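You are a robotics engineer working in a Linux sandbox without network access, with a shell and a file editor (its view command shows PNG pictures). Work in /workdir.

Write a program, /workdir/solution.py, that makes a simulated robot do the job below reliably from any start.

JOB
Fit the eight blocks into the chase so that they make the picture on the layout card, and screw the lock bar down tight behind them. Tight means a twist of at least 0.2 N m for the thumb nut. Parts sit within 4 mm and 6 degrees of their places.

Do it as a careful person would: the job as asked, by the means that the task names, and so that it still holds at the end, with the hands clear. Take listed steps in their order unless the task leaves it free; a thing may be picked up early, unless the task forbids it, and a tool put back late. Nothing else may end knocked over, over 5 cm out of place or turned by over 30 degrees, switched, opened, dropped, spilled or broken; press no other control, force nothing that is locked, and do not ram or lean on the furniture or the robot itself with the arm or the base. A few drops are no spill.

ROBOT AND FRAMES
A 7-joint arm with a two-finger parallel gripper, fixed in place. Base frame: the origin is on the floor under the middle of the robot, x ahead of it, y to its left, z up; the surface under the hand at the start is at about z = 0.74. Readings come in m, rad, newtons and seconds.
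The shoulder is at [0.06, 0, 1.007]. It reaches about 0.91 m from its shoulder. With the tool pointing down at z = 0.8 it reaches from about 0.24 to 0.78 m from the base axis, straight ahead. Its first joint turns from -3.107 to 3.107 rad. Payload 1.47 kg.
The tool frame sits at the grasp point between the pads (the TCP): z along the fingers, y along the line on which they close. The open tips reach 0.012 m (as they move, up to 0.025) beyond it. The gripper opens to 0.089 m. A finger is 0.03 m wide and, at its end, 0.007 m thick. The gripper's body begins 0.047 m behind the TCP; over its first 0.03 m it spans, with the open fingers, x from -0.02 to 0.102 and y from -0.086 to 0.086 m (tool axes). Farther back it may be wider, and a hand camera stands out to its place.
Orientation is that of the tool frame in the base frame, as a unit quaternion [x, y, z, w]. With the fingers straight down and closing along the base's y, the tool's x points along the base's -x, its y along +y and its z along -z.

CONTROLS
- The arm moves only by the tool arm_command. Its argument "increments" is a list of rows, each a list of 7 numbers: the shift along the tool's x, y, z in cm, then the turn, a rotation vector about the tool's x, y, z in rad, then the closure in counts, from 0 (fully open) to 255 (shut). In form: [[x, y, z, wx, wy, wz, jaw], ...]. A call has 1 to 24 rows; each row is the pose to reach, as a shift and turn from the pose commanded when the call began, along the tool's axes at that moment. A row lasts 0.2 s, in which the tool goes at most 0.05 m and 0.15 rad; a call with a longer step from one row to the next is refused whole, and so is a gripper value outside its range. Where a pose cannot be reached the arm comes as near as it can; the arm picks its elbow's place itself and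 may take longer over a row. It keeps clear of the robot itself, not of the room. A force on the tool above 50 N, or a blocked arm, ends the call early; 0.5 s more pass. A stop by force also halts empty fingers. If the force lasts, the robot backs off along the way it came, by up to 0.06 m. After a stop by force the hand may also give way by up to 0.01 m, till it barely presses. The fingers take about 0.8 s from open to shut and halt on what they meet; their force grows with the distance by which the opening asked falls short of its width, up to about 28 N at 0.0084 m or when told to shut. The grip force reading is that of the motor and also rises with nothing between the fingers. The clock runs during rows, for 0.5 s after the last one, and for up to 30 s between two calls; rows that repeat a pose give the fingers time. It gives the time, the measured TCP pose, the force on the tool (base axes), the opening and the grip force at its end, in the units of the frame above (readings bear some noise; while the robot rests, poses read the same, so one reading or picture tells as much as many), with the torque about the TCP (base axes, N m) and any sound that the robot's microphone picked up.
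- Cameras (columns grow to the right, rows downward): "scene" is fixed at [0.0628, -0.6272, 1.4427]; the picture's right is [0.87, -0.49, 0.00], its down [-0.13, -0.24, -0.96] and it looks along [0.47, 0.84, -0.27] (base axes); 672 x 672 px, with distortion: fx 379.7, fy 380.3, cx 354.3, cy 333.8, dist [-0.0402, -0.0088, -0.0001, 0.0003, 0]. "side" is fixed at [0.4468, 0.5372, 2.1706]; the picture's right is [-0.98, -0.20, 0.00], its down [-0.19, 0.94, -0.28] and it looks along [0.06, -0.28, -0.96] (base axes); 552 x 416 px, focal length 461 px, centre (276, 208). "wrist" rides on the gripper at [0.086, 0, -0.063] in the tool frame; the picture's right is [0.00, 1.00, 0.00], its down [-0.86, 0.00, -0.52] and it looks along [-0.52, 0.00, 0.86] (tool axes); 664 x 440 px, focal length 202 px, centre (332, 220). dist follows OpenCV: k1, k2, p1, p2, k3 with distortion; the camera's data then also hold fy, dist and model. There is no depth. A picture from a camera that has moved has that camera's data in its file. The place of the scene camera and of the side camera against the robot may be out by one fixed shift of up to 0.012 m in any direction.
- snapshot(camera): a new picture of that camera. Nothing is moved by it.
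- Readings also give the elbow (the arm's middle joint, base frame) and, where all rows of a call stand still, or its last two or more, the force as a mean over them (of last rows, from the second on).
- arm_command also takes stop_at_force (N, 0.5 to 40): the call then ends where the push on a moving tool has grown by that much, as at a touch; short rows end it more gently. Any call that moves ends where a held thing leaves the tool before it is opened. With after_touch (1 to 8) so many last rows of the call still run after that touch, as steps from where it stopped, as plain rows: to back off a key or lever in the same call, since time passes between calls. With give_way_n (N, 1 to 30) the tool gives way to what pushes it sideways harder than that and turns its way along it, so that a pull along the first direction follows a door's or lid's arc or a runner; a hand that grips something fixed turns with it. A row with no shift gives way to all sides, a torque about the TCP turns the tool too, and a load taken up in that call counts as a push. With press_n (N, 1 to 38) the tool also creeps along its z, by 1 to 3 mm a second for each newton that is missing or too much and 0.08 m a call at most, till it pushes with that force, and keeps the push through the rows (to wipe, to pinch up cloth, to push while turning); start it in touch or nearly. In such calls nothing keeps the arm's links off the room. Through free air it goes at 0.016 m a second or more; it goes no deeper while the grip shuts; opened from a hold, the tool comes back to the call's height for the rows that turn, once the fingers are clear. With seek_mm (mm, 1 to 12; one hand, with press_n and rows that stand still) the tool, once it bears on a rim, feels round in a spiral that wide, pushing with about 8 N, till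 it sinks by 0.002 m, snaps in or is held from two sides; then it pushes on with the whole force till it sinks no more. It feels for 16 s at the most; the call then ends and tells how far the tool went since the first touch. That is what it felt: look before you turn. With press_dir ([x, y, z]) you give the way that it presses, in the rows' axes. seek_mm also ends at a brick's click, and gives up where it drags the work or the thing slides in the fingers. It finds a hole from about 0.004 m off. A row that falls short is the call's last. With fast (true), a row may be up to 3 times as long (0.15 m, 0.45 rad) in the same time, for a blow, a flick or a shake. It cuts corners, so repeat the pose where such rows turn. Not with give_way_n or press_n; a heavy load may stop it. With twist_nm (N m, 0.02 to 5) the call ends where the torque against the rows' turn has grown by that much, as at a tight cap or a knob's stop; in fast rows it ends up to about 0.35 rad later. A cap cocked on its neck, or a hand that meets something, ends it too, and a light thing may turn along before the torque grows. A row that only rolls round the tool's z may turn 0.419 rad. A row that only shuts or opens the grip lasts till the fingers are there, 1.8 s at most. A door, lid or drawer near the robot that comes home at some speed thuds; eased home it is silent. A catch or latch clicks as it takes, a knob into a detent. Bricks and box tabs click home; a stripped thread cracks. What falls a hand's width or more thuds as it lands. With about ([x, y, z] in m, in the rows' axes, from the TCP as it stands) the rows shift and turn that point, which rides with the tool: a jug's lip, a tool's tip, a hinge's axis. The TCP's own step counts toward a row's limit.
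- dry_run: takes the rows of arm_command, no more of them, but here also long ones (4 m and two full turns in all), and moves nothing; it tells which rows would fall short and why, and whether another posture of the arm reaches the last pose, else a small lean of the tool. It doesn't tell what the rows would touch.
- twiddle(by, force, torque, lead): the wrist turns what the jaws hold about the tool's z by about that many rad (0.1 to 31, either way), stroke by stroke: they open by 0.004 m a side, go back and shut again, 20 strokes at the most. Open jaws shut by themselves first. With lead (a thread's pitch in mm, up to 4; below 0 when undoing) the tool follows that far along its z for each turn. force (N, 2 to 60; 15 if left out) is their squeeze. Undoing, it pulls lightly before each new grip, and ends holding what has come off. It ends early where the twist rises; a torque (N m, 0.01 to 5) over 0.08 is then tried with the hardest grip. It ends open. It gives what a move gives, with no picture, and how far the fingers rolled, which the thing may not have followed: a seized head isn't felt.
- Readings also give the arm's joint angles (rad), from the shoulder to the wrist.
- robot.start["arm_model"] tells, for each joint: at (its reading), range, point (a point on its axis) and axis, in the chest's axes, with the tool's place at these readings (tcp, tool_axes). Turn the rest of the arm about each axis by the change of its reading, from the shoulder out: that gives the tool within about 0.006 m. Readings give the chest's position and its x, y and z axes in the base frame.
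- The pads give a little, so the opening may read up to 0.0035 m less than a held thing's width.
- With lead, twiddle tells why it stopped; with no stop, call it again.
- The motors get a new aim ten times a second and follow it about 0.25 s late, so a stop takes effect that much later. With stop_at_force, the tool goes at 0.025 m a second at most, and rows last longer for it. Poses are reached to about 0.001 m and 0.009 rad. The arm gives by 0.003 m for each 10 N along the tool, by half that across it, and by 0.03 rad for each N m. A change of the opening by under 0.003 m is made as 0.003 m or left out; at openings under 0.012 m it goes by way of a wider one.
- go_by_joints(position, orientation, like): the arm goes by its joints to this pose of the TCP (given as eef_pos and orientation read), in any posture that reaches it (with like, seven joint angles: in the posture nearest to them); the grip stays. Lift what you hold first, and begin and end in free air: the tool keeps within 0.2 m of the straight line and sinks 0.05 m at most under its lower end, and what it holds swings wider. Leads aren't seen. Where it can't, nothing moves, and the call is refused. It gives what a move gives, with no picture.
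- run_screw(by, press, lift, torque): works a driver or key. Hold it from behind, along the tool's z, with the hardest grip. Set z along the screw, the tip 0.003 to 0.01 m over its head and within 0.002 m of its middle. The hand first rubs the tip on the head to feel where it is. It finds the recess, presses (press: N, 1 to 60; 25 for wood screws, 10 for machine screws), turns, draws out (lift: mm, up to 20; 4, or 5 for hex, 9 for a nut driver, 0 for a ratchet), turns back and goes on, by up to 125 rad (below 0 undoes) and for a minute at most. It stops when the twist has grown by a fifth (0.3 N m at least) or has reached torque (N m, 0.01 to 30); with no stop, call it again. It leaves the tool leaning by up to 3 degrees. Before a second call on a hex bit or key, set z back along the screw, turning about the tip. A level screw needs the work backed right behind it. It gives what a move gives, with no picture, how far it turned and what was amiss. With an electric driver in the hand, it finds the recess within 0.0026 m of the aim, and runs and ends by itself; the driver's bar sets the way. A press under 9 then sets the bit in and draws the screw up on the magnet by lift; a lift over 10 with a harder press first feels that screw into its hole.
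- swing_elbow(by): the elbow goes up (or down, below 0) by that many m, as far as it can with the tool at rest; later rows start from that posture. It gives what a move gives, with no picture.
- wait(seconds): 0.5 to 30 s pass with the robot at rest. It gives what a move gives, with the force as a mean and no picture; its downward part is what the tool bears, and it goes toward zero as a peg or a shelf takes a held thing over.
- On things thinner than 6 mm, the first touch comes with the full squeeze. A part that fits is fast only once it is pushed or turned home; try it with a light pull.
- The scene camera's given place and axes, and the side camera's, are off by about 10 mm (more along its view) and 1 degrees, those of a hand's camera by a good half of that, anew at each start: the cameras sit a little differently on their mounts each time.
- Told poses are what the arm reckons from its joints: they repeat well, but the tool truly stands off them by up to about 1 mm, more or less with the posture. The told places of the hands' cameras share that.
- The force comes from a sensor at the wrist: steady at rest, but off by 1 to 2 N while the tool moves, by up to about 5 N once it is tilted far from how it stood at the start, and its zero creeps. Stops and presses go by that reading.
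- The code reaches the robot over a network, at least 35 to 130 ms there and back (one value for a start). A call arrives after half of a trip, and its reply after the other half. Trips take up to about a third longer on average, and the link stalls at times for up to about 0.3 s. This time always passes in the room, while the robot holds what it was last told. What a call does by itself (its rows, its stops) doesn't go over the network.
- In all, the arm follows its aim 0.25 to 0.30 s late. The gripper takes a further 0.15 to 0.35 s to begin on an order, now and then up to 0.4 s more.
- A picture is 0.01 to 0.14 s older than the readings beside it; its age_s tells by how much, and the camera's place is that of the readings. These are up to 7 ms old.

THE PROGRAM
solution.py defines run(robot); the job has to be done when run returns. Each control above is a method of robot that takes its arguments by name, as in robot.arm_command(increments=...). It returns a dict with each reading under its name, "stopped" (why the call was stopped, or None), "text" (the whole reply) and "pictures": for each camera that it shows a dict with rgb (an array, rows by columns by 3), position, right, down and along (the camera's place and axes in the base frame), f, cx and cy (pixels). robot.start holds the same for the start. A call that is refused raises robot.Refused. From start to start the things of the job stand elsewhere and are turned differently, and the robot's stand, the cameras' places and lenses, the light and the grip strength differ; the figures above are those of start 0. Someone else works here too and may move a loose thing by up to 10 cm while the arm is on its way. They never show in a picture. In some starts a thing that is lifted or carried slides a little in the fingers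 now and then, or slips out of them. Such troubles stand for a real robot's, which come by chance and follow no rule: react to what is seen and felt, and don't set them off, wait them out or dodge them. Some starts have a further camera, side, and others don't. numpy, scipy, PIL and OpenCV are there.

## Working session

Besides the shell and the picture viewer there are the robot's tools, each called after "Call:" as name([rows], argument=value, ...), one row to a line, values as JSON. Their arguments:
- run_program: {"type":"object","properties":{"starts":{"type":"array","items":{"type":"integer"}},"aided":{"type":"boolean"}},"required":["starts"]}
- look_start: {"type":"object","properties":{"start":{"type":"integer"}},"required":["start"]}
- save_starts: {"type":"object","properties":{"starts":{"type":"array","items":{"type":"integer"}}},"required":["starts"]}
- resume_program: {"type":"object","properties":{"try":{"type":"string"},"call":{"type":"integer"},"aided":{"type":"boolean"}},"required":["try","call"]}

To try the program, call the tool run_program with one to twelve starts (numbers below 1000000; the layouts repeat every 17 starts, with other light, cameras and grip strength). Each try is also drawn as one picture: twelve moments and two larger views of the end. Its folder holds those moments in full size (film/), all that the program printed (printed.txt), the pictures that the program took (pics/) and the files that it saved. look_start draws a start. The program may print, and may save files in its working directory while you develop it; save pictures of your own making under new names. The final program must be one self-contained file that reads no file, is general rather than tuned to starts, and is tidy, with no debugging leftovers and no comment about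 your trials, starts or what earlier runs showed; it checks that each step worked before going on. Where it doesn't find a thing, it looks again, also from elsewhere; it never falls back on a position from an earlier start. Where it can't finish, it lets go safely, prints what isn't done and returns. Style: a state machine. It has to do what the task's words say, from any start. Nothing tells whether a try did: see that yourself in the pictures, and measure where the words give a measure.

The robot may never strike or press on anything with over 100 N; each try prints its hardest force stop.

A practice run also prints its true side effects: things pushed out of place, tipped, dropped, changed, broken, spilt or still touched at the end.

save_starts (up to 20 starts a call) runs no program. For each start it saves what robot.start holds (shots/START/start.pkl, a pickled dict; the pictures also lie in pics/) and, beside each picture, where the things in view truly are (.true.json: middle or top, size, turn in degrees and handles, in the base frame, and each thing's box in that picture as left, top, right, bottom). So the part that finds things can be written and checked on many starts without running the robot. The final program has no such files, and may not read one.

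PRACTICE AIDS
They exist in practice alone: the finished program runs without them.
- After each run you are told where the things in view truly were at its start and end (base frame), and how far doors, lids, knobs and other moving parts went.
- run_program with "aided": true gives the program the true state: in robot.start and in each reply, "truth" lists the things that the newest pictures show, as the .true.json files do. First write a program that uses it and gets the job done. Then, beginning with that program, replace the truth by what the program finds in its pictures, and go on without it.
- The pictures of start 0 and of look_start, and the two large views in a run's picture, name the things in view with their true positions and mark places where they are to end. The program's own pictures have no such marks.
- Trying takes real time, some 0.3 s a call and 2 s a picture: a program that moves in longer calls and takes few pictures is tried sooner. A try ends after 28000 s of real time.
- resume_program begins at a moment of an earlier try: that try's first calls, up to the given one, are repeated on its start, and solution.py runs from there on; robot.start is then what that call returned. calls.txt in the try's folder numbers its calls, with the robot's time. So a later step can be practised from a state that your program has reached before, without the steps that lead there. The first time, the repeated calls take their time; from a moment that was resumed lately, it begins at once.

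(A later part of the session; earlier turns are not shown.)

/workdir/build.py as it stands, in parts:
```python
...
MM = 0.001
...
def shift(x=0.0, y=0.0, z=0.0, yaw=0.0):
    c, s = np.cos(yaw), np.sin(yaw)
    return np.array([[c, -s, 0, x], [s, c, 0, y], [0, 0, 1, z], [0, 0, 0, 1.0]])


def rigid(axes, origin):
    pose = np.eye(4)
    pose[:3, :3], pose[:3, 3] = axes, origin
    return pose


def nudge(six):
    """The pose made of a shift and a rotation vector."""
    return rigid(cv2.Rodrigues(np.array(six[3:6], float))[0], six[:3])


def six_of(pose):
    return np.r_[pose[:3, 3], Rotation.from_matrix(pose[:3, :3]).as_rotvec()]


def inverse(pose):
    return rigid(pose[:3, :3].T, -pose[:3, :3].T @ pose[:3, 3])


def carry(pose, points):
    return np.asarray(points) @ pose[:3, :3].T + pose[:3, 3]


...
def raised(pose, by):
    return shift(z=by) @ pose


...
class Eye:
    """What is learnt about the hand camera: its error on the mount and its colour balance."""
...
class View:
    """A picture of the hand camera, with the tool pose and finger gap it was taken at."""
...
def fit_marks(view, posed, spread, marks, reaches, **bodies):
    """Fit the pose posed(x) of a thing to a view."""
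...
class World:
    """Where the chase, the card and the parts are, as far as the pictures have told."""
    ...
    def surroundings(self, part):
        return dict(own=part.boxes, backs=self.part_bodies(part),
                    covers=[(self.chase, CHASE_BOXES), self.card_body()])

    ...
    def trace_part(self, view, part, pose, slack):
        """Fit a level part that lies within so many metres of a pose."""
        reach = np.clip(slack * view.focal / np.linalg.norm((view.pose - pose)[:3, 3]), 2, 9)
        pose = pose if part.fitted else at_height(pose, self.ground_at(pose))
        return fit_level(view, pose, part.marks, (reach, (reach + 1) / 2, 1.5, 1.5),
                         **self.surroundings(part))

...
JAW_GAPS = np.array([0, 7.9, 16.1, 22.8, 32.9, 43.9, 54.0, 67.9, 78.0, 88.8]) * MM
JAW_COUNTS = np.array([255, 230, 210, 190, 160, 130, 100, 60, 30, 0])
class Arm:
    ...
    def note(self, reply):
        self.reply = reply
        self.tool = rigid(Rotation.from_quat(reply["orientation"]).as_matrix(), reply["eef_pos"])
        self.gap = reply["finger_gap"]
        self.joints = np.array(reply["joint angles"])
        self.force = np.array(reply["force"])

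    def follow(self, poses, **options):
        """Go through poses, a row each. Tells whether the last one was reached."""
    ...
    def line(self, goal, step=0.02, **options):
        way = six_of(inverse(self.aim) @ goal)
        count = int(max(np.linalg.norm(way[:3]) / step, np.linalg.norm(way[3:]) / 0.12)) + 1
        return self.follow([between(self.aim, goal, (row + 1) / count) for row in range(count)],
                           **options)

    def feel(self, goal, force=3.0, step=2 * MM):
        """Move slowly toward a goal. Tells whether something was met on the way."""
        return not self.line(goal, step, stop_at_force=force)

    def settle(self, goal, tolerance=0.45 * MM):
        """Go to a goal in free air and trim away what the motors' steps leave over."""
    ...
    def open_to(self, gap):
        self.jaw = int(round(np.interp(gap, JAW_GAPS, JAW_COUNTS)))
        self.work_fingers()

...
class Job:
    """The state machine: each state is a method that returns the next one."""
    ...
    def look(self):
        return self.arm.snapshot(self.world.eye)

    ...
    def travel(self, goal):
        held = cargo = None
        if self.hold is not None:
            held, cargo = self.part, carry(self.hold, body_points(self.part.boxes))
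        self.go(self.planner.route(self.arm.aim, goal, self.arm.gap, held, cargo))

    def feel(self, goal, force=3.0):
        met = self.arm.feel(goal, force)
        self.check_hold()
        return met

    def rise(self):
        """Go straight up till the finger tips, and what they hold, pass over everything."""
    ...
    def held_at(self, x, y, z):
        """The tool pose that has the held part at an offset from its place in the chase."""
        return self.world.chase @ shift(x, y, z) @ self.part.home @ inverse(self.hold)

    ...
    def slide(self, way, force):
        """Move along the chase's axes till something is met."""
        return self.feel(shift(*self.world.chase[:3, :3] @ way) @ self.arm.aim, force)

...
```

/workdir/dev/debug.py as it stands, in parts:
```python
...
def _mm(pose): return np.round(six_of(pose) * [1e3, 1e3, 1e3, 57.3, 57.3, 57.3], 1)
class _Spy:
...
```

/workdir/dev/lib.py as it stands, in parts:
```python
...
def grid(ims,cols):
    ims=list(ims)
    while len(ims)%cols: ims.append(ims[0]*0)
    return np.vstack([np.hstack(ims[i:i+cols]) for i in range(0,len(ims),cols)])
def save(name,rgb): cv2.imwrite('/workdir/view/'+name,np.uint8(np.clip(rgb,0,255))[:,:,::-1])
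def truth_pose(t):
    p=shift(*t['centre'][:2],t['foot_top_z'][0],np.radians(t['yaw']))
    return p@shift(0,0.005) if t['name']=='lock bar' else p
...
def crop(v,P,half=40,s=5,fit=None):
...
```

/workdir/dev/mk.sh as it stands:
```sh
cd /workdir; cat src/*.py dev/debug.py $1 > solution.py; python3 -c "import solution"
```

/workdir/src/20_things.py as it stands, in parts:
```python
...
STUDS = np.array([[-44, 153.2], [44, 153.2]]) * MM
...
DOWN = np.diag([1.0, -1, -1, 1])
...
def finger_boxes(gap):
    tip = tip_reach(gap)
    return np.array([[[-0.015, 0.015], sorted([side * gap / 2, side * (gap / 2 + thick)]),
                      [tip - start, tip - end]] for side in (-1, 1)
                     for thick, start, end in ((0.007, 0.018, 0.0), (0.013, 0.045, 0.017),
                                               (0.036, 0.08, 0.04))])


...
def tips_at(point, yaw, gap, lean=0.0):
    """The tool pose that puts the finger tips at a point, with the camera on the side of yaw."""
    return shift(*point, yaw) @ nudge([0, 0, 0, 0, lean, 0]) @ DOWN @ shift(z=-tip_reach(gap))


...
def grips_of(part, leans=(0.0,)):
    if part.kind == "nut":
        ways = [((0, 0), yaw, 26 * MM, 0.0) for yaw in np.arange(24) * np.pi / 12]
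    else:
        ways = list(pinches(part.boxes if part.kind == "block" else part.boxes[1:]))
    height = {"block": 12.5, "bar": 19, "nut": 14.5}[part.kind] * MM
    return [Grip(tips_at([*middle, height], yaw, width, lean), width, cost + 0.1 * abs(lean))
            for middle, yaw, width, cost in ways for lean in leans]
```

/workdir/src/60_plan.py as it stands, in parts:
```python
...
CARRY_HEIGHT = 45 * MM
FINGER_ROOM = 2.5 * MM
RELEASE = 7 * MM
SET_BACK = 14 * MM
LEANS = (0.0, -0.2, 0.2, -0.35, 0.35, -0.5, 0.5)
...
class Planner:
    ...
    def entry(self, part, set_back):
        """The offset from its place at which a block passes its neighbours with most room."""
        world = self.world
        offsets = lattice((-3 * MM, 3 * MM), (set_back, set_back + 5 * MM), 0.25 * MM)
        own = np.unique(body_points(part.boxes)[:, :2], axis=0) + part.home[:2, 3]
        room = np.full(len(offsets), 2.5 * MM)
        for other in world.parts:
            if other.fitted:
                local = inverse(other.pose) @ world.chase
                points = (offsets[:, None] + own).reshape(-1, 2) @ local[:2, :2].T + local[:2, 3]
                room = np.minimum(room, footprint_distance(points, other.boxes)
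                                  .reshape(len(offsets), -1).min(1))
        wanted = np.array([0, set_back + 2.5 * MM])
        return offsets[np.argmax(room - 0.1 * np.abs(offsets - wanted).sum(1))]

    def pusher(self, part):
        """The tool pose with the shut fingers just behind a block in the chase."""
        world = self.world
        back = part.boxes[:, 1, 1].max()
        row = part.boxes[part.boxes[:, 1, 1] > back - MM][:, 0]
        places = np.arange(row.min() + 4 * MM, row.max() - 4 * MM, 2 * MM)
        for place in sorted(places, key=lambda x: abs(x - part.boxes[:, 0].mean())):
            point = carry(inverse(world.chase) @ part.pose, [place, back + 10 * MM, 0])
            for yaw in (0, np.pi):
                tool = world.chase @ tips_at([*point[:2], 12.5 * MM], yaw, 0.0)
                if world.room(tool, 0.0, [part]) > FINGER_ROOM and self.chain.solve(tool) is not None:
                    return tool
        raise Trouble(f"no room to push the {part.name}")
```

Call:
resume_program(try="009_start19", call=443, aided=true)

```text
start 19: the program ran to its end; ended at 571 s after 69 calls; force stops 0; side effects: forme bar is still touched; picture: runs/010_start19/film.png
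truly, at the start (base frame, m): hook block middle [0.574, 0.033, 0.752], turned -149.0 degrees; large square block middle [0.131, 0.481, 0.752], turned 44.0 degrees; zigzag block middle [0.599, 0.227, 0.752], turned 162.0 degrees; branch block middle [0.244, 0.365, 0.752], turned -46.0 degrees; long block middle [0.268, 0.563, 0.752], turned 8.0 degrees; corner block middle [0.335, 0.489, 0.752], turned 168.0 degrees; short block middle [0.496, 0.126, 0.752], turned -153.0 degrees; small square block middle [0.668, 0.15, 0.752], turned 52.0 degrees; lock bar middle [0.733, 0.069, 0.757], turned 124.0 degrees; thumb nut middle [0.348, 0.393, 0.751], turned 13.0 degrees; thumb nut middle [0.357, 0.6, 0.751], turned -168.0 degrees
truly, at the end (base frame, m): hook block middle [0.421, 0.338, 0.762], turned -46.0 degrees; large square block middle [0.466, 0.29, 0.762], turned -44.0 degrees; zigzag block middle [0.401, 0.317, 0.762], turned -44.0 degrees; branch block middle [0.421, 0.262, 0.762], turned -44.0 degrees; long block middle [0.374, 0.29, 0.762], turned -44.0 degrees; corner block middle [0.412, 0.235, 0.762], turned -44.0 degrees; short block middle [0.346, 0.281, 0.762], turned -44.0 degrees; small square block middle [0.374, 0.254, 0.762], turned -44.0 degrees; lock bar middle [0.47, 0.35, 0.79], turned -44.0 degrees; thumb nut middle [0.325, 0.423, 0.751], turned 13.0 degrees; thumb nut middle [0.357, 0.6, 0.751], turned -168.0 degrees; layout card middle [0.641, 0.455, 0.873], turned -39.0 degrees
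.4  4.1 36.4  0.3 -0.1  0.3] F[0.3 1.6 2.9] gap 0.0 
    #456 arm_ [ 0.2  8.7 31.  -0.3 -0.2  0.3] F[ 0.7  1.1 -0.2] gap 0.0 TOUCH
    #457 arm_ [ 0.2  8.7 31.  -0.2 -0.3  0.3] F[ 0.7  3.1 -0.9] gap 0.0 
    #458 arm_ [ 0.2  8.7 31.1 -0.2 -0.3  0.3] F[ 0.7  3.5 -0.8] gap 0.0 
    #459 arm_ [ 0.2  8.5 31.1 -0.  -0.3  0.3] F[ 0.7  5.4 -2. ] gap 0.0 
    #464 arm_ [-0.1 10.7 28.4 -0.1 -0.3 -0.2] F[ 0.3 -1.2  1.7] gap 0.0 TOUCH
    #465 arm_ [-0.1 10.8 28.4 -0.1 -0.3 -0.2] F[ 0.3 -0.8  2.5] gap 0.0 
    #466 arm_ [-0.1 10.4 28.4  0.1 -0.3 -0.2] F[0.4 1.3 2.1] gap 0.0 
    #467 arm_ [ 0.1  9.6 28.2  0.  -0.4 -0.2] F[0.2 1.6 2.9] gap 0.0 
    #470 arm_ [-0.2 15.2 22.6  0.   0.3  0.3] F[ 0.8  1.5 -0.6] gap 0.0 TOUCH
    #471 arm_ [-0.2 15.2 22.6  0.1  0.1  0.3] F[ 0.8  3.3 -0.9] gap 0.0 
    #472 arm_ [-0.2 15.2 22.6  0.1  0.1  0.3] F[ 0.7  3.5 -1.1] gap 0.0 
    #473 arm_ [-0.2 15.2 22.6  0.3  0.2  0.3] F[ 0.8  5.4 -2.1] gap 0.0 
    #477 arm_ [-18.1   2.2  33.    0.    0.3  -0.2] F[-0.2  0.6  0.1] gap 0.0 TOUCH
    #478 arm_ [-18.1   2.2  33.   -0.1   0.2  -0.2] F[-1.8  0.   0.3] gap 0.0 
    #479 arm_ [-18.1   2.2  33.1  -0.1   0.2  -0.2] F[-2.   0.   0.3] gap 0.0 
    #480 arm_ [-18.1   2.2  33.1  -0.1   0.3  -0.2] F[-3.3 -0.2  0.7] gap 0.0 
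    #485 arm_ [-17.9   2.4  24.6  -0.1   0.2  -0.2] F[-0.1  0.4  0.4] gap 0.0 TOUCH
    #486 arm_ [-17.9   2.4  24.6  -0.1   0.2  -0.2] F[-1.8 -0.3  0.8] gap 0.0 
    #487 arm_ [-17.9   2.4  24.6  -0.1   0.2  -0.2] F[-1.9 -0.3  0.8] gap 0.0 
    #488 arm_ [-17.8   2.4  24.6  -0.2   0.3  -0.2] F[-3.2 -0.9  1.2] gap 0.0 
[542s #490 v0] approach lock bar  
[550s #498 v1] grasp lock bar w12 back0 aside0 [  0.   0.  44.   0.   0. 180.] q [ 0.2  0.9 -0.2  1.2  0.2  1.1  1. ]
    #500 arm_ [382.7 -26.5  34.    0.    0.  -11.9] F[0.3 0.3 0.3] gap 26.0 
[558s #505 v3] bring lock bar  
    hold True change [ 0.2  0.1 -3.4  0.   0.1 -0.1]
[566s #508 v4] seat_bar lock bar  
    #512 arm_ [ 0.1  0.1 22.7 -0.1 -0.1 -0. ] F[ 0.6  0.6 -1.1] gap 12.0 TOUCH
CRASH Traceback (most recent call last):
  File "solution.py", line 1608, in run
    try: job.run()
         ~~~~~~~^^
  File "solution.py", line 1651, in body
    while st is not None: st=st()
                             ~~^^
  File "solution.py", line 1599, in g
    r = f(s)
  File "solution.py", line 1513, in seat_bar
    raise Trouble("the lock bar caught on the way down")
<run_path>.Trouble: the lock bar caught on the way down

cpu 1 views 4
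CHASE 0.36557 0.24366 0.75091 -0.77511
```

```bash
cd /workdir && head -5 runs/010_start19/printed.txt; cat >> dev/lib.py <<'E'
def load(run):
    """list of (view, world, log entry)"""
    out=[]
    for l in pickle.load(open(f'/workdir/runs/{run}/log.pkl','rb')):
        w=World.__new__(World);w.__dict__.update(_W.__dict__);w.eye=Eye();w.parts=[replace(p,pose=a,fitted=b) for p,(a,b) in zip(_W.parts,l['poses'])]
        w.eye.mount,w.eye.gains,w.chase,w.card,w.table=l['mount'],l['gains'],l['chase'],l['card'],l['table']
        pic=dict(l['pic'])
        if pic['rgb'].ndim==1: pic['rgb']=cv2.imdecode(pic['rgb'],1)
        v=View(pic,rigid(l['R'],l['p']),l['gap'],w.eye);v.tag=l['tag'];v.truth=l['truth'];v.l=l;v.w=w
        v.part=next((p for p in w.parts if p.name==l['part']),None);out.append(v)
    return out
_W=World()
def mm(pose): return np.round(six_of(pose)*[1e3,1e3,1e3,57.3,57.3,57.3],1)
E
cd dev && python3 - <<'E'
from lib import *
V=load('010_start19')
ims=[]
for v in V:
    w=v.w;p=v.part;t=[t for t in v.truth if t['name']=='lock bar'][0]
    p0=truth_pose(t)
    f=fit_marks(v,lambda x:p0@nudge(x),[.005]*3+[.003,.003,.1],p.marks,(6,3,1.5,1.5),**w.surroundings(p))
    f2=w.trace_part(v,p,p0,2*MM)
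    print(v.tag,mm(inverse(p0)@f.pose),f.agreement,mm(inverse(p0)@f2.pose),f2.agreement,'in tool',mm(inverse(v.tool@DOWN)@p0),mm(inverse(v.tool@DOWN)@f.pose), mm(inverse(w.chase)@p0))
    ims.append(cv2.resize(crop(v,carry(f.pose,[0,0,.012]),150,3,f)[250:650],None,fx=1,fy=1))
save('a.png',grid(ims,2))
E
```

```text
    #449 arm_ [-0.5  6.8 35.5  0.4 -0.3  0.3] F[0.4 2.9 1.3] gap 0.0 
    #450 arm_ [-0.5  6.4 35.9  0.4 -0.3  0.3] F[0.9 3.2 1.3] gap 0.0 
    #451 arm_ [-0.4  4.1 36.4  0.4 -0.2  0.3] F[0.4 0.9 3.3] gap 0.0 
    #452 arm_ [-0.4  4.1 36.4  0.3 -0.1  0.3] F[0.3 1.6 2.9] gap 0.0 
    #456 arm_ [ 0.2  8.7 31.  -0.3 -0.2  0.3] F[ 0.7  1.1 -0.2] gap 0.0 TOUCH
approach [ 0.8  0.2  0.1 -0.  -0.   0. ] 0.96875 [0.6 0.2 0.5 0.  0.  0. ] 0.96875 in tool [  -0.4    0.7  -90.3   -0.    -0.  -179.8] [  -1.1    0.5  -90.2   -0.     0.  -179.8] [383.4 126.5 -10.6   0.    0.  168.3]
grasp [ 0.6  0.3  0.7  0.  -0.  -0. ] 1.0 [ 0.6  0.3  0.7  0.   0.  -0. ] 1.0 in tool [  0.7   0.  -44.6   0.    0.  179.6] [  0.1  -0.3 -43.9   0.    0.  179.5] [383.4 126.5 -10.6   0.    0.  168.3]
grasp [ 0.6 -0.   0.7  0.  -0.   0.2] 1.0 [0.5 0.  0.7 0.  0.  0.2] 1.0 in tool [  0.7  -0.  -44.6   0.    0.  179.7] [  0.1  -0.  -43.9   0.    0.  179.9] [383.4 126.5 -10.6   0.    0.  168.3]
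bring [ 0.2 -0.4  1.1  0.   0.  -0.4] 1.0 [ -3.1   2.8 -29.2   0.    0.   -0.4] 0.32539682539682535 in tool [  -0.1   -0.6  -48.7   -0.3    0.3 -179.7] [ -0.2  -0.2 -47.6   0.3  -0.3 179.9] [ -0.1 153.7  29.4   0.    0.    0.3]
```

View /workdir/view/a.png

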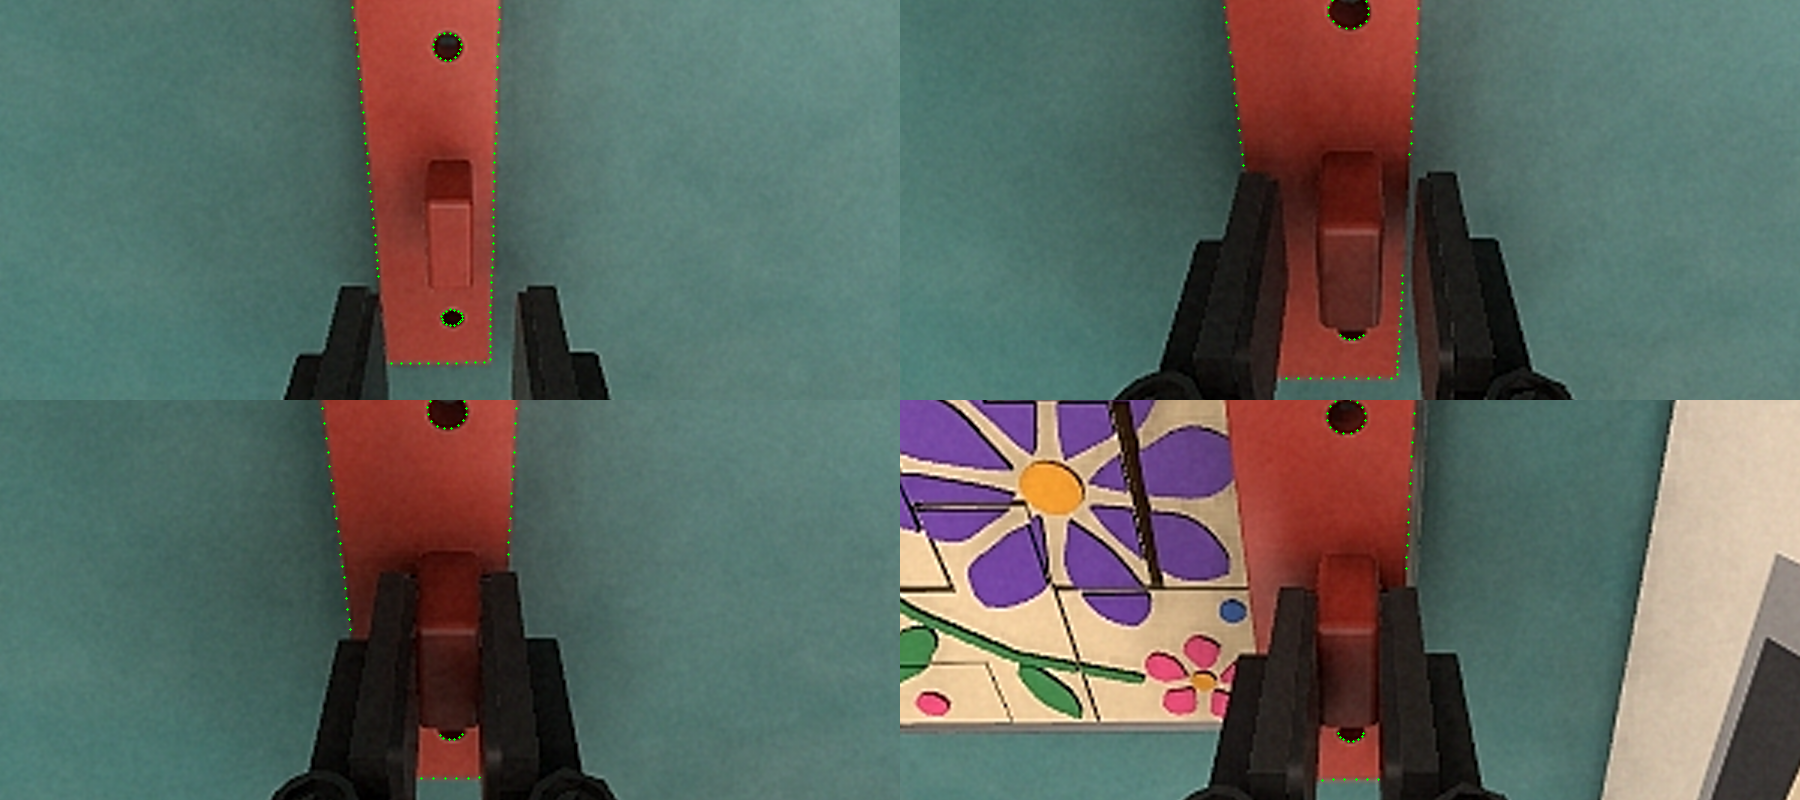

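```bash
cd /workdir && python3 - <<'E'
p='src/20_things.py';s=open(p).read()
s=s.replace("((0.007, 0.018, 0.0), (0.013, 0.045, 0.017),","((0.007, 0.008, 0.0), (0.0127, 0.045, 0.0075),")
open(p,'w').write(s)
p='src/60_plan.py';s=open(p).read()
s=s.replace("RELEASE = 7 * MM\nSET_BACK = 14 * MM","RELEASE = 5.5 * MM\nSET_BACK = 17.5 * MM").replace("FINGER_ROOM = 2.5","FINGER_ROOM = 2")
s=s.replace("back + 10 * MM","back + 16 * MM").replace("tips_at([*point[:2], 12.5 * MM], yaw, 0.0)","tips_at([*point[:2], 5 * MM], yaw, 0.0)")
s=s.replace("wanted = np.array([0, set_back + 2.5 * MM])","wanted = np.array([0, max(set_back, 2.5 * MM)])")
open(p,'w').write(s)
E
cd dev && cat > x1.py <<'E'
def show(s,tag):
    r=s.arm.reply
    print(tag,'#',_S['calls'],_mm(inverse(s.world.chase@s.part.home)@s.arm.tool@s.hold),'F',s.arm.force,'M',r['moment'],'gap',r['finger_gap'],'t',r['clock'],r['stopped'])
def start_nut(s):
    arm=s.arm
    arm.settle(s.held_at(0,0,14*MM),0.35*MM);show(s,'above');s.look()
    s.feel(s.held_at(0,0,0),4.0);show(s,'down');s.look()
    for i in range(3):
        s.slide([0,0,-MM],20.0);show(s,'press')
    s.slide([0,0,2*MM],20.0);show(s,'eased')
    for i in range(2):
        arm.note(arm.robot.twiddle(by=6.28,lead=1.0));show(s,'twiddle');print(arm.reply['text'][:900]);s.look()
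        print([t for t in _S['truth'] if 'nut' in t['name'] or 'bar' in t['name']])
Job.start_nut=start_nut
def body(s):
    w,arm=s.world,s.arm
    H=w.parts[7];H.pose=w.chase@H.home@shift(0,0.004);s.hold=None;s.part=w.parts[10]
    arm.jaw=int(np.interp(arm.gap, JAW_GAPS, JAW_COUNTS))
    arm.line(raised(arm.aim,0.02));arm.open_to(0)
    s.travel(w.chase@tips_at([0.044,0.19,0.04],0,0.0))
    for z in (7,2.5):
        arm.settle(w.chase@tips_at([0.044,0.19,z*MM],0,0.0))
        s.slide([0,-0.03,0],4.0)
        arm.line(w.chase@tips_at([0.044,0.19,z*MM],0,0.0))
    s.rise();s.part=H
    st=s.push_home
    while st is not None: st=st()
Job.run=body
E
python3 res.py 009_start19 443 x1.py
```

```text
(no output)
```

Call:
resume_program(try="009_start19", call=443, aided=true)

```text
start 19: the program ran to its end; ended at 579 s after 67 calls; force stops 0; side effects: none; picture: runs/011_start19/film.png
truly, at the start (base frame, m): hook block middle [0.574, 0.033, 0.752], turned -149.0 degrees; large square block middle [0.131, 0.481, 0.752], turned 44.0 degrees; zigzag block middle [0.599, 0.227, 0.752], turned 162.0 degrees; branch block middle [0.244, 0.365, 0.752], turned -46.0 degrees; long block middle [0.268, 0.563, 0.752], turned 8.0 degrees; corner block middle [0.335, 0.489, 0.752], turned 168.0 degrees; short block middle [0.496, 0.126, 0.752], turned -153.0 degrees; small square block middle [0.668, 0.15, 0.752], turned 52.0 degrees; lock bar middle [0.733, 0.069, 0.757], turned 124.0 degrees; thumb nut middle [0.348, 0.393, 0.751], turned 13.0 degrees; thumb nut middle [0.357, 0.6, 0.751], turned -168.0 degrees
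truly, at the end (base frame, m): hook block middle [0.42, 0.335, 0.762], turned -44.0 degrees; large square block middle [0.467, 0.29, 0.762], turned -44.0 degrees; zigzag block middle [0.402, 0.317, 0.762], turned -44.0 degrees; branch block middle [0.421, 0.262, 0.762], turned -44.0 degrees; long block middle [0.374, 0.29, 0.762], turned -44.0 degrees; corner block middle [0.412, 0.235, 0.762], turned -44.0 degrees; short block middle [0.346, 0.281, 0.762], turned -44.0 degrees; small square block middle [0.374, 0.254, 0.762], turned -44.0 degrees; lock bar middle [0.469, 0.349, 0.767], turned -44.0 degrees; thumb nut middle [0.325, 0.423, 0.751], turned 13.0 degrees; thumb nut middle [0.357, 0.6, 0.751], turned -167.0 degrees; layout card middle [0.641, 0.455, 0.873], turned -39.0 degrees; table sign middle [0.334, 0.969, 0.788], turned -30.0 degrees
    #450 arm_ [-0.3 15.3 19.4  0.1  0.   0.2] F[1.  0.7 0. ] gap 0.0 TOUCH
    #455 arm_ [-0.6 15.3 14.7  0.1  0.   0.1] F[ 0.2  1.2 -0.1] gap 0.0 TOUCH
[510s #457 v0] push_home hook block  
    #462 arm_ [ 3.4 45.8 28.9  0.   0.   0.2] F[ 0.4  0.2 -0.1] gap 0.0 
    #463 arm_ [ 3.  36.9 31.1  0.4  0.   0.3] F[ 0.   6.  -0.2] gap 0.0 
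    #464 arm_ [ 3.  36.7 29.8  0.3 -0.   0.2] F[0.5 3.5 0. ] gap 0.0 
[522s #466 v0] inspect hook block  
    offset [ 1.1 -0.8  0.6  0.   0.  -0.2]
[527s #473 v1] approach lock bar  
[533s #476 v2] grasp lock bar w12 back0 aside0 [  0.   0.  44.   0.   0. 180.] q [ 0.3  0.9 -0.2  1.2  0.2  1.1  1. ]
    #478 arm_ [383.2 -27.1  34.9  -0.2   0.2 -11.9] F[0.9 0.6 0.4] gap 26.4 
[542s #484 v4] bring lock bar  
    hold True change [-0.2  0.   0.4  0.   0.1 -0. ]
[551s #489 v5] seat_bar lock bar  
    #496 arm_ [-0.1  0.7  0.1 -0.  -0.1 -0.1] F[-0.1  0.7  4.8] gap 12.0 
[563s #498 v5] inspect lock bar  
    offset [-0.4 -0.9 -0.3  0.   0.  -0. ]
[565s #500 v6] approach left thumb nut  
[571s #503 v7] grasp left thumb nut w26 back0 aside0 [ 0.   0.  39.5  0.   0.  60. ] q [ 1.   0.9  0.3  1.2 -0.2  1.1  0.2]
    #505 arm_ [-211.6   95.7   16.5    0.     0.3  103.3] F[0.  0.4 0.3] gap 39.6 
    #510 arm_ [-212.2   95.3   23.1    0.1   -0.1   39.1] F[0.4 0.8 0. ] gap 0.0 stopped in row 6: the held thing left the tool; the commanded pose is now the measured one
CRASH Traceback (most recent call last):
  File "solution.py", line 1608, in run
    try: job.run()
         ~~~~~~~^^
  File "solution.py", line 1654, in body
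    while st is not None: st=st()
                             ~~^^
  File "solution.py", line 1599, in g
    r = f(s)
  File "solution.py", line 1394, in grasp
    self.rise()
    ~~~~~~~~~^^
  File "solution.py", line 1265, in rise
    self.check_hold()
    ~~~~~~~~~~~~~~~^^
  File "solution.py", line 1238, in check_hold
    raise Trouble(f"the {self.part.name} slipped out of the fingers")
<run_path>.Trouble: the left thumb nut slipped out of the fingers

cpu 2 views 9
CHASE 0.36566 0.24354 0.75101 -0.77451
```

```bash
cd /workdir && sed -i 's/"nut": 14.5}/"nut": 6}/' src/20_things.py && cd dev && python3 - <<'E'
s=open('x1.py').read()
s=s[:s.index('def body')]+'''def body(s):
    w,arm=s.world,s.arm
    w.parts[8].fitted=True
    s.locate=s.choose
    _run(s)
_run=Job.run
Job.run=body
'''
open('x1.py','w').write(s)
E
python3 res.py 011_start19 500 x1.py; sed -n 495,503p ../runs/011_start19/calls.txt
```

```text
495 556.3 s arm_command
496 560.0 s arm_command
497 562.0 s arm_command
498 563.2 s arm_command
499 565.0 s arm_command
500 565.0 s snapshot
501 569.8 s arm_command
502 571.4 s arm_command
503 571.5 s snapshot
```

Call:
resume_program(try="011_start19", call=500, aided=true)

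```text
start 19: the program ran to its end; ended at 652 s after 35 calls; force stops 0; side effects: none; picture: runs/012_start19/film.png
truly, at the start (base frame, m): hook block middle [0.574, 0.033, 0.752], turned -149.0 degrees; large square block middle [0.131, 0.481, 0.752], turned 44.0 degrees; zigzag block middle [0.599, 0.227, 0.752], turned 162.0 degrees; branch block middle [0.244, 0.365, 0.752], turned -46.0 degrees; long block middle [0.268, 0.563, 0.752], turned 8.0 degrees; corner block middle [0.335, 0.489, 0.752], turned 168.0 degrees; short block middle [0.496, 0.126, 0.752], turned -153.0 degrees; small square block middle [0.668, 0.15, 0.752], turned 52.0 degrees; lock bar middle [0.733, 0.069, 0.757], turned 124.0 degrees; thumb nut middle [0.348, 0.393, 0.751], turned 13.0 degrees; thumb nut middle [0.357, 0.6, 0.751], turned -168.0 degrees
truly, at the end (base frame, m): hook block middle [0.42, 0.335, 0.762], turned -44.0 degrees; large square block middle [0.467, 0.29, 0.762], turned -44.0 degrees; zigzag block middle [0.402, 0.317, 0.762], turned -44.0 degrees; branch block middle [0.421, 0.262, 0.762], turned -44.0 degrees; long block middle [0.374, 0.29, 0.762], turned -44.0 degrees; corner block middle [0.412, 0.235, 0.762], turned -44.0 degrees; short block middle [0.346, 0.281, 0.762], turned -44.0 degrees; small square block middle [0.374, 0.254, 0.762], turned -44.0 degrees; lock bar middle [0.47, 0.35, 0.767], turned -44.0 degrees; thumb nut middle [0.325, 0.423, 0.751], turned 13.0 degrees; thumb nut middle [0.441, 0.384, 0.778], turned -91.0 degrees; layout card middle [0.641, 0.455, 0.873], turned -39.0 degrees
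3.4 -0.1  0.1  0.1] F [-0.2 -0.5  2.5] M [-0.04, 0.07, 0.0] gap 0.0252 t 595.3 None
    #529 arm_ [ 0.1 -0.  13.4 -0.1  0.1  0.1] F[ 0.2 -1.5  4.5] gap 25.2 
press # 529 [ 0.1 -0.  13.4 -0.1  0.1  0.1] F [-0.9 -1.2  4.5] M [-0.05, 0.06, 0.01] gap 0.0252 t 596.1 None
    #530 arm_ [ 0.1  0.1 13.3 -0.1  0.1  0.3] F[ 0.2 -2.5  6.4] gap 25.2 
press # 530 [ 0.1  0.1 13.3 -0.1  0.1  0.3] F [-1.6 -1.9  6.4] M [-0.06, 0.08, 0.01] gap 0.0252 t 597.0 None
    #531 arm_ [ 0.1  0.1 13.3 -0.1  0.1  0.1] F[ 0.1 -0.6  2.7] gap 25.2 
eased # 531 [ 0.1  0.1 13.3 -0.1  0.1  0.1] F [-0.3 -0.5  2.7] M [-0.02, 0.04, 0.0] gap 0.0252 t 598.0 None
twiddle # 532 [  2.6   1.1  10.    4.5  -0.6 178.2] F [ 0.5  0.2 -0.1] M [-0.04, 0.06, 0.0] gap 0.0584 t 623.0 None
clock: 623.0
eef_pos: [0.4425, 0.3822, 0.8016]
orientation: [0.92, -0.392, -0.012, -0.007]
force: [0.5, 0.2, -0.1]
mean force: [0.41, -0.02, -0.16]
moment: [-0.04, 0.06, 0.0]
finger_gap: 0.0584
gripper_force: 0.0
joint angles: [0.862, 0.452, -0.093, 1.948, 0.101, 0.742, 1.511]
elbow: [0.178, 0.1298, 1.248]
chest position: [0.0001, 0.0, 1.0071]
chest axes: [[1.0, 0.0, 0.0], [0.0, 1.0, 0.0], [0.0, 0.0, 1.0]]
fingers rolled: 6.283
strokes: 3
[{'name': 'lock bar', 'centre': [0.47, 0.349, 0.767], 'size': [0.128, 0.034, 0.034], 'yaw': -45.0, 'tilt': 0, 'foot_top_z': [0.75, 0.784]}, {'name': 'thumb nut', 'centre': [0.325, 0.423, 0.751], 'size': [0.026, 0.026, 0.023], 'yaw': 13.0, 'tilt': 0, 'foot_top_z': [0.74, 0.763]}, {'name': 'thumb nut', 'centre': [0.441, 0.384, 0.779], 'size': [0.026, 0.026, 0.023], 'yaw': -91.0, 'tilt': 0, 'foot_top_z': [0.767, 0.79]}]
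twiddle # 534 [  2.3   1.2  10.1   5.1  -0.9 178.6] F [0.6 0.1 0.1] M [-0.02, 0.09, 0.01] gap 0.0384 t 652.3 None
clock: 652.3
eef_pos: [0.4424, 0.3823, 0.8017]
orientation: [0.921, -0.389, -0.014, -0.01]
force: [0.6, 0.1, 0.1]
mean force: [-0.02, 0.29, 0.14]
moment: [-0.02, 0.09, 0.01]
finger_gap: 0.0384
gripper_force: 0.0
joint angles: [0.901, 0.454, -0.134, 1.95, 0.136, 0.74, 1.48]
elbow: [0.174, 0.1331, 1.2479]
chest position: [0.0001, 0.0, 1.0071]
chest axes: [[1.0, 0.0, 0.0], [0.0, 1.0, 0.0], [0.0, 0.0, 1.0]]
fingers rolled: 6.283
strokes: 4
[{'name': 'lock bar', 'centre': [0.47, 0.35, 0.767], 'size': [0.128, 0.034, 0.034], 'yaw': -44.0, 'tilt': 0, 'foot_top_z': [0.75, 0.784]}, {'name': 'thumb nut', 'centre': [0.441, 0.384, 0.778], 'size': [0.026, 0.026, 0.023], 'yaw': -91.0, 'tilt': 0, 'foot_top_z': [0.766, 0.789]}]
cpu 0 views 8
CHASE 0.36441 0.24261 0.75077 -0.77505
```

```bash
cd /workdir && head -16 runs/012_start19/printed.txt; cd dev; python3 - <<'E'
from lib import *
V=load('012_start19')
for v in V: print(v.tag,[ (t['centre'],t['foot_top_z'],t['yaw'],t['tilt']) for t in v.truth if 'nut' in t['name']][-1:])
save('a.png',grid([cv2.resize(v.raw[110:370,182:482],None,fx=1.6,fy=1.6,interpolation=cv2.INTER_CUBIC) for v in V],4))
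E
```

```text
[566s #501 v0] approach left thumb nut  
[572s #504 v1] grasp left thumb nut w26 back0 aside0 [ 0.  0. 31.  0.  0. 60.] q [ 1.   0.9  0.2  1.2 -0.2  1.1  0.2]
    #506 arm_ [-211.1   96.8    8.6    0.1    0.3  103.2] F[0.4 0.2 0.3] gap 39.6 
[580s #511 v3] bring left thumb nut  
    hold True change [-1.1 -0.   1.6  0.  -1.5 -0. ]
above # 524 [ 0.4  0.2 14.5 -0.1  0.1  0.1] F [ 0.  -0.1 -0.1] M [0.01, 0.0, 0.0] gap 0.0252 t 593.3 None
    #526 arm_ [ 0.1 -0.  13.4 -0.1  0.1  0.1] F[0.3 0.3 0.2] gap 25.2 TOUCH
down # 526 [ 0.1 -0.  13.4 -0.1  0.1  0.1] F [0.4 0.  0.2] M [-0.01, 0.05, 0.0] gap 0.0252 t 594.5 stopped in row 3: the force on the tool changed by as much as was asked; the commanded pose now lies on the row's line, as far along as the tool got
    #528 arm_ [ 0.1 -0.  13.4 -0.1  0.1  0.1] F[ 0.2 -0.5  2.5] gap 25.2 
press # 528 [ 0.1 -0.  13.4 -0.1  0.1  0.1] F [-0.2 -0.5  2.5] M [-0.04, 0.07, 0.0] gap 0.0252 t 595.3 None
    #529 arm_ [ 0.1 -0.  13.4 -0.1  0.1  0.1] F[ 0.2 -1.5  4.5] gap 25.2 
press # 529 [ 0.1 -0.  13.4 -0.1  0.1  0.1] F [-0.9 -1.2  4.5] M [-0.05, 0.06, 0.01] gap 0.0252 t 596.1 None
    #530 arm_ [ 0.1  0.1 13.3 -0.1  0.1  0.3] F[ 0.2 -2.5  6.4] gap 25.2 
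press # 530 [ 0.1  0.1 13.3 -0.1  0.1  0.3] F [-1.6 -1.9  6.4] M [-0.06, 0.08, 0.01] gap 0.0252 t 597.0 None
    #531 arm_ [ 0.1  0.1 13.3 -0.1  0.1  0.1] F[ 0.1 -0.6  2.7] gap 25.2 
eased # 531 [ 0.1  0.1 13.3 -0.1  0.1  0.1] F [-0.3 -0.5  2.7] M [-0.02, 0.04, 0.0] gap 0.0252 t 598.0 None
approach [([0.357, 0.6, 0.751], [0.74, 0.763], -168.0, 0)]
grasp [([0.357, 0.6, 0.751], [0.74, 0.763], -168.0, 0)]
grasp [([0.357, 0.6, 0.752], [0.74, 0.763], -168.0, 0)]
bring [([0.44, 0.383, 0.796], [0.785, 0.808], -91.0, 0)]
bring [([0.441, 0.382, 0.787], [0.775, 0.799], -91.0, 2)]
bring [([0.441, 0.382, 0.785], [0.773, 0.798], -91.0, 2)]
bring [([0.441, 0.384, 0.779], [0.767, 0.79], -91.0, 0)]
bring [([0.441, 0.384, 0.778], [0.766, 0.789], -91.0, 0)]
```

View /workdir/view/a.png

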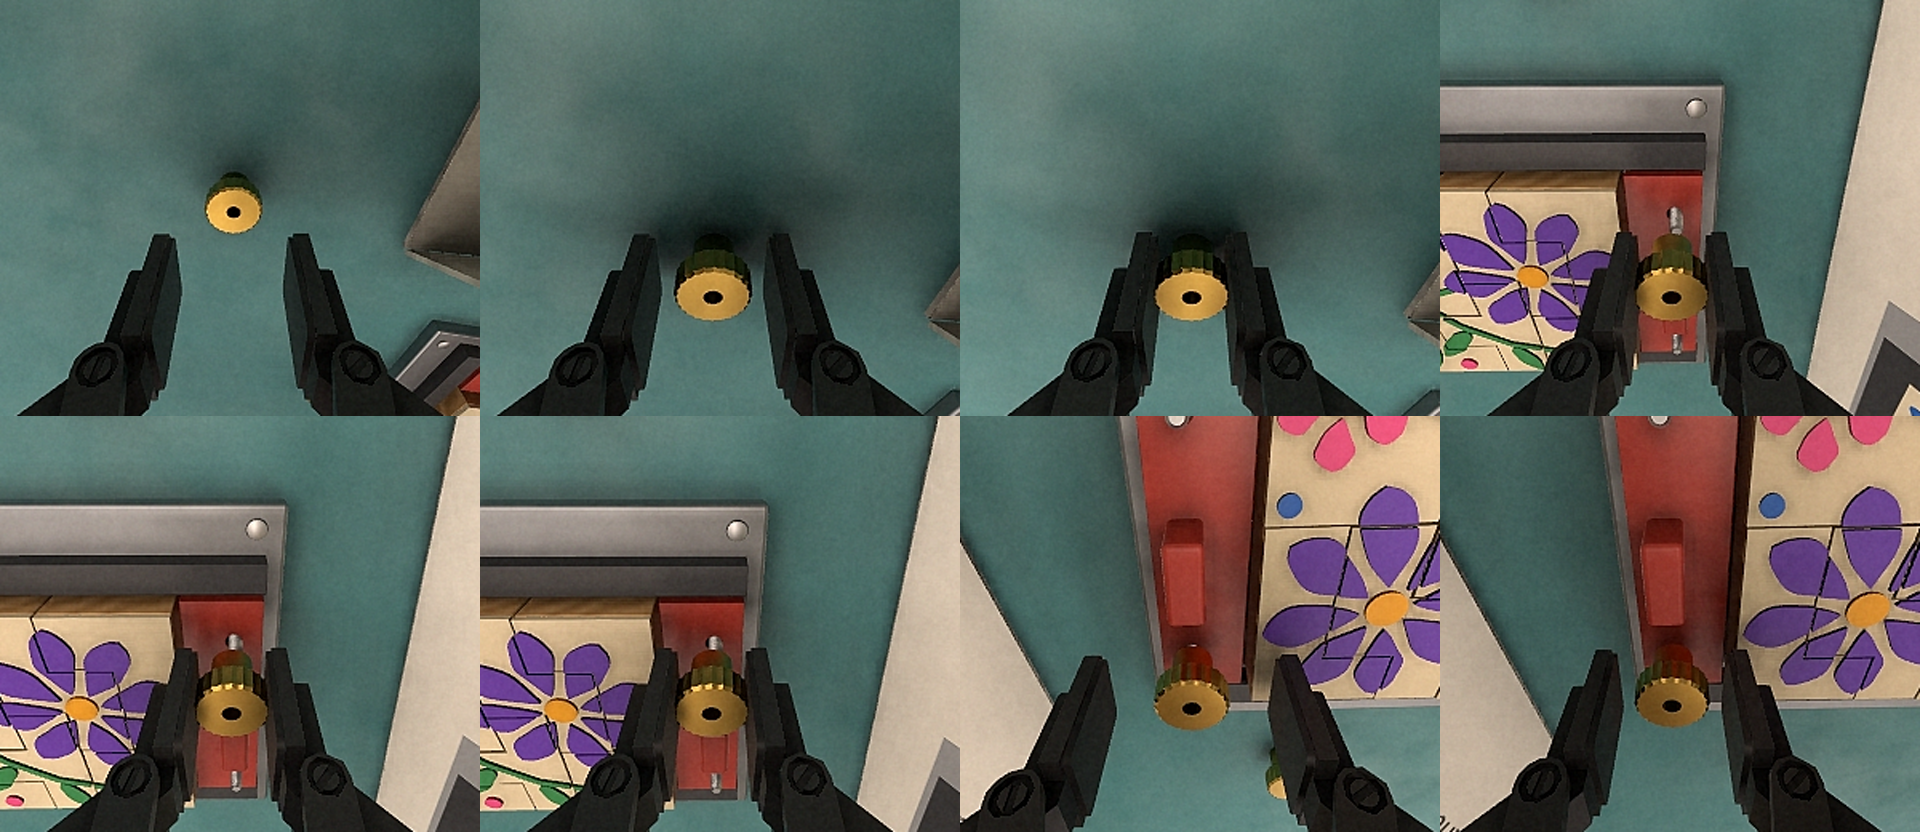

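```bash
cd /workdir/dev && cat > x2.py <<'E'
def show(s,tag):
    r=s.arm.reply
    print(tag,'#',_S['calls'],_mm(inverse(s.world.chase@s.part.home)@s.arm.tool@DOWN),'F',s.arm.force,'M',r['moment'],'gap',r['finger_gap'],'t',r['clock'],(r['stopped'] or '')[:200])
def nut(s):
    s.look();print([(t['centre'],t['foot_top_z'],t['yaw'],t['tilt']) for t in _S['truth'] if 'nut' in t['name']][-1:])
def body(s):
    arm,w=s.arm,s.world
    show(s,'start')
    arm.follow([arm.aim]*2,press_n=8,seek_mm=4);show(s,'seek');print(arm.reply['text'][-400:]);print({k:v for k,v in arm.reply.items() if k not in('text','truth','pictures')}.keys());nut(s)
    arm.aim=arm.tool
    s.hold=None
    arm.open_to(0.0315);show(s,'open');nut(s)
    def at(yaw): return w.chase@tips_at([*STUDS[0],0.0285],np.pi+yaw,0.026)
    def roll(a,b,step,**k):
        n=int(abs(a-b)/step)+1
        return arm.follow([arm.aim@shift(yaw=(a-b)*(i+1)/n) for i in range(n)],**k)
    arm.settle(at(0))
    for i in range(40):
        arm.line(at(0.75))
        arm.open_to(0)
        if i<3: show(s,' shut')
        ok=roll(0.75,-0.75,0.3 if i<20 else 0.07,twist_nm=0.08);show(s,f'stroke {i}')
        if not ok: break
        arm.open_to(0.0315)
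        if i%4==0: nut(s)
    nut(s)
    for i in range(12):
        arm.follow([arm.aim@shift(yaw=0.03)]*3);show(s,'more')
        if abs(arm.reply['moment'][2])>0.4: break
    nut(s)
Job.run=body
_Spy.__getattr__=(lambda old:lambda s,n: old(s,n) if n in('snapshot','start','Refused') else (lambda *a,**k:(_S.__setitem__('calls',_S['calls']+1),getattr(s._r,n)(*a,**k))[1]))(_Spy.__getattr__)
E
python3 res.py 012_start19 527 x2.py
```

```text
(no output)
```

Call:
resume_program(try="012_start19", call=527, aided=true)

```text
start 19: the program ran to its end; ended at 935 s after 158 calls; force stops 0; side effects: forme nut1 is still touched; picture: runs/013_start19/film.png
truly, at the start (base frame, m): hook block middle [0.574, 0.033, 0.752], turned -149.0 degrees; large square block middle [0.131, 0.481, 0.752], turned 44.0 degrees; zigzag block middle [0.599, 0.227, 0.752], turned 162.0 degrees; branch block middle [0.244, 0.365, 0.752], turned -46.0 degrees; long block middle [0.268, 0.563, 0.752], turned 8.0 degrees; corner block middle [0.335, 0.489, 0.752], turned 168.0 degrees; short block middle [0.496, 0.126, 0.752], turned -153.0 degrees; small square block middle [0.668, 0.15, 0.752], turned 52.0 degrees; lock bar middle [0.733, 0.069, 0.757], turned 124.0 degrees; thumb nut middle [0.348, 0.393, 0.751], turned 13.0 degrees; thumb nut middle [0.357, 0.6, 0.751], turned -168.0 degrees
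truly, at the end (base frame, m): hook block middle [0.42, 0.335, 0.762], turned -44.0 degrees; large square block middle [0.467, 0.29, 0.762], turned -44.0 degrees; zigzag block middle [0.402, 0.317, 0.762], turned -44.0 degrees; branch block middle [0.421, 0.262, 0.762], turned -44.0 degrees; long block middle [0.374, 0.29, 0.762], turned -44.0 degrees; corner block middle [0.412, 0.235, 0.762], turned -44.0 degrees; short block middle [0.346, 0.281, 0.762], turned -44.0 degrees; small square block middle [0.374, 0.254, 0.762], turned -44.0 degrees; lock bar middle [0.469, 0.349, 0.767], turned -44.0 degrees; thumb nut middle [0.325, 0.423, 0.751], turned 13.0 degrees; thumb nut middle [0.441, 0.384, 0.773], turned -87.0 degrees; layout card middle [0.641, 0.455, 0.873], turned -39.0 degrees
stroke 24 # 640 [ -1.1   2.2  42.    0.2  -0.5 136.8] F [ 7.2 12.2 -0.2] M [0.22, -0.15, 0.04] gap 0.0252 t 837.7 
[([0.441, 0.384, 0.774], [0.763, 0.786], -163.0, 0)]
stroke 25 # 645 [ -1.5   2.5  41.9   0.6  -0.4 137.2] F [ 6.1 12.8  0.2] M [0.27, -0.11, 0.04] gap 0.0252 t 852.0 
stroke 26 # 649 [ -1.3   2.5  42.1   0.2  -0.2 137.2] F [ 6.8 12.1  0.2] M [0.36, -0.01, 0.04] gap 0.0252 t 863.6 
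stroke 27 # 653 [ -0.9   2.   42.1   0.4  -0.6 137.3] F [ 7.7 11.6  0.2] M [0.27, -0.16, 0.04] gap 0.0252 t 878.8 
stroke 28 # 657 [  0.5   0.6  42.    0.1   0.2 137.2] F [5.3 7.3 0.3] M [0.18, -0.1, 0.01] gap 0.0252 t 893.0 
[([0.441, 0.384, 0.774], [0.762, 0.785], -11.0, 0)]
stroke 29 # 667 [ -0.2   1.3  41.9  -0.   -0.3 136.9] F [5.3 6.9 0. ] M [0.25, -0.21, 0.03] gap 0.0252 t 910.1 
stroke 30 # 671 [  -1.9    0.4   41.4   -0.3    0.4 -166.5] F [ 0.  -0.4  1.8] M [0.03, -0.02, -0.04] gap 0.0252 t 920.1 stopped in row 9: the torque grew by the amount asked; the commanded pose is now the measured one
[([0.441, 0.384, 0.773], [0.762, 0.785], -76.0, 0)]
more # 673 [  -1.9    0.5   41.4   -0.3    0.4 -167.9] F [ 0.8  1.1 -0.1] M [0.18, -0.06, 0.06] gap 0.0252 t 921.4 
more # 674 [  -1.9    0.6   41.4   -0.4    0.4 -169.6] F [0.6 0.4 0.3] M [-0.03, 0.07, 0.1] gap 0.0252 t 922.6 
more # 675 [  -1.9    0.6   41.4   -0.5    0.3 -171.4] F [ 0.1 -0.2  0.6] M [-0.04, 0.05, 0.14] gap 0.0252 t 923.8 
more # 676 [  -2.     0.6   41.4   -0.5    0.2 -172.9] F [0.6 0.9 0.4] M [0.08, -0.03, 0.17] gap 0.0252 t 925.0 
more # 677 [  -2.1    0.6   41.3   -0.4    0.6 -174.9] F [ 1.5  1.3 -0.1] M [-0.05, -0.02, 0.2] gap 0.0252 t 926.2 
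more # 678 [  -2.3    0.6   41.3   -0.6    0.9 -176.5] F [1.9 1.2 0. ] M [-0.03, 0.05, 0.22] gap 0.0252 t 927.4 
more # 679 [  -2.3    0.9   41.4   -0.4    0.4 -178.1] F [2.2 2.5 0.3] M [0.19, -0.17, 0.21] gap 0.0252 t 928.6 
more # 680 [  -2.2    1.    41.4   -0.7    0.7 -179.7] F [0.8 1.8 0.4] M [0.1, -0.04, 0.32] gap 0.0252 t 929.8 
more # 681 [ -2.4   1.1  41.4   0.4  -0.4 178.8] F [2.6 3.7 0.2] M [0.24, -0.12, 0.25] gap 0.0256 t 931.0 
more # 682 [ -2.1   1.1  41.5   0.5  -0.8 177.2] F [1.8 3.9 0.1] M [0.14, 0.01, 0.21] gap 0.0256 t 932.2 
more # 683 [ -2.3   1.1  41.5   0.7  -0.8 175.2] F [1.4 3.5 0.3] M [0.07, 0.08, 0.21] gap 0.0256 t 933.4 
more # 684 [ -2.    1.3  41.5   0.7  -0.4 173.6] F [1.6 2.9 0.2] M [0.08, 0.01, 0.2] gap 0.0256 t 934.6 
[([0.441, 0.384, 0.773], [0.762, 0.785], -87.0, 0)]
cpu 1 views 12
CHASE 0.36441 0.24261 0.75077 -0.77505
```

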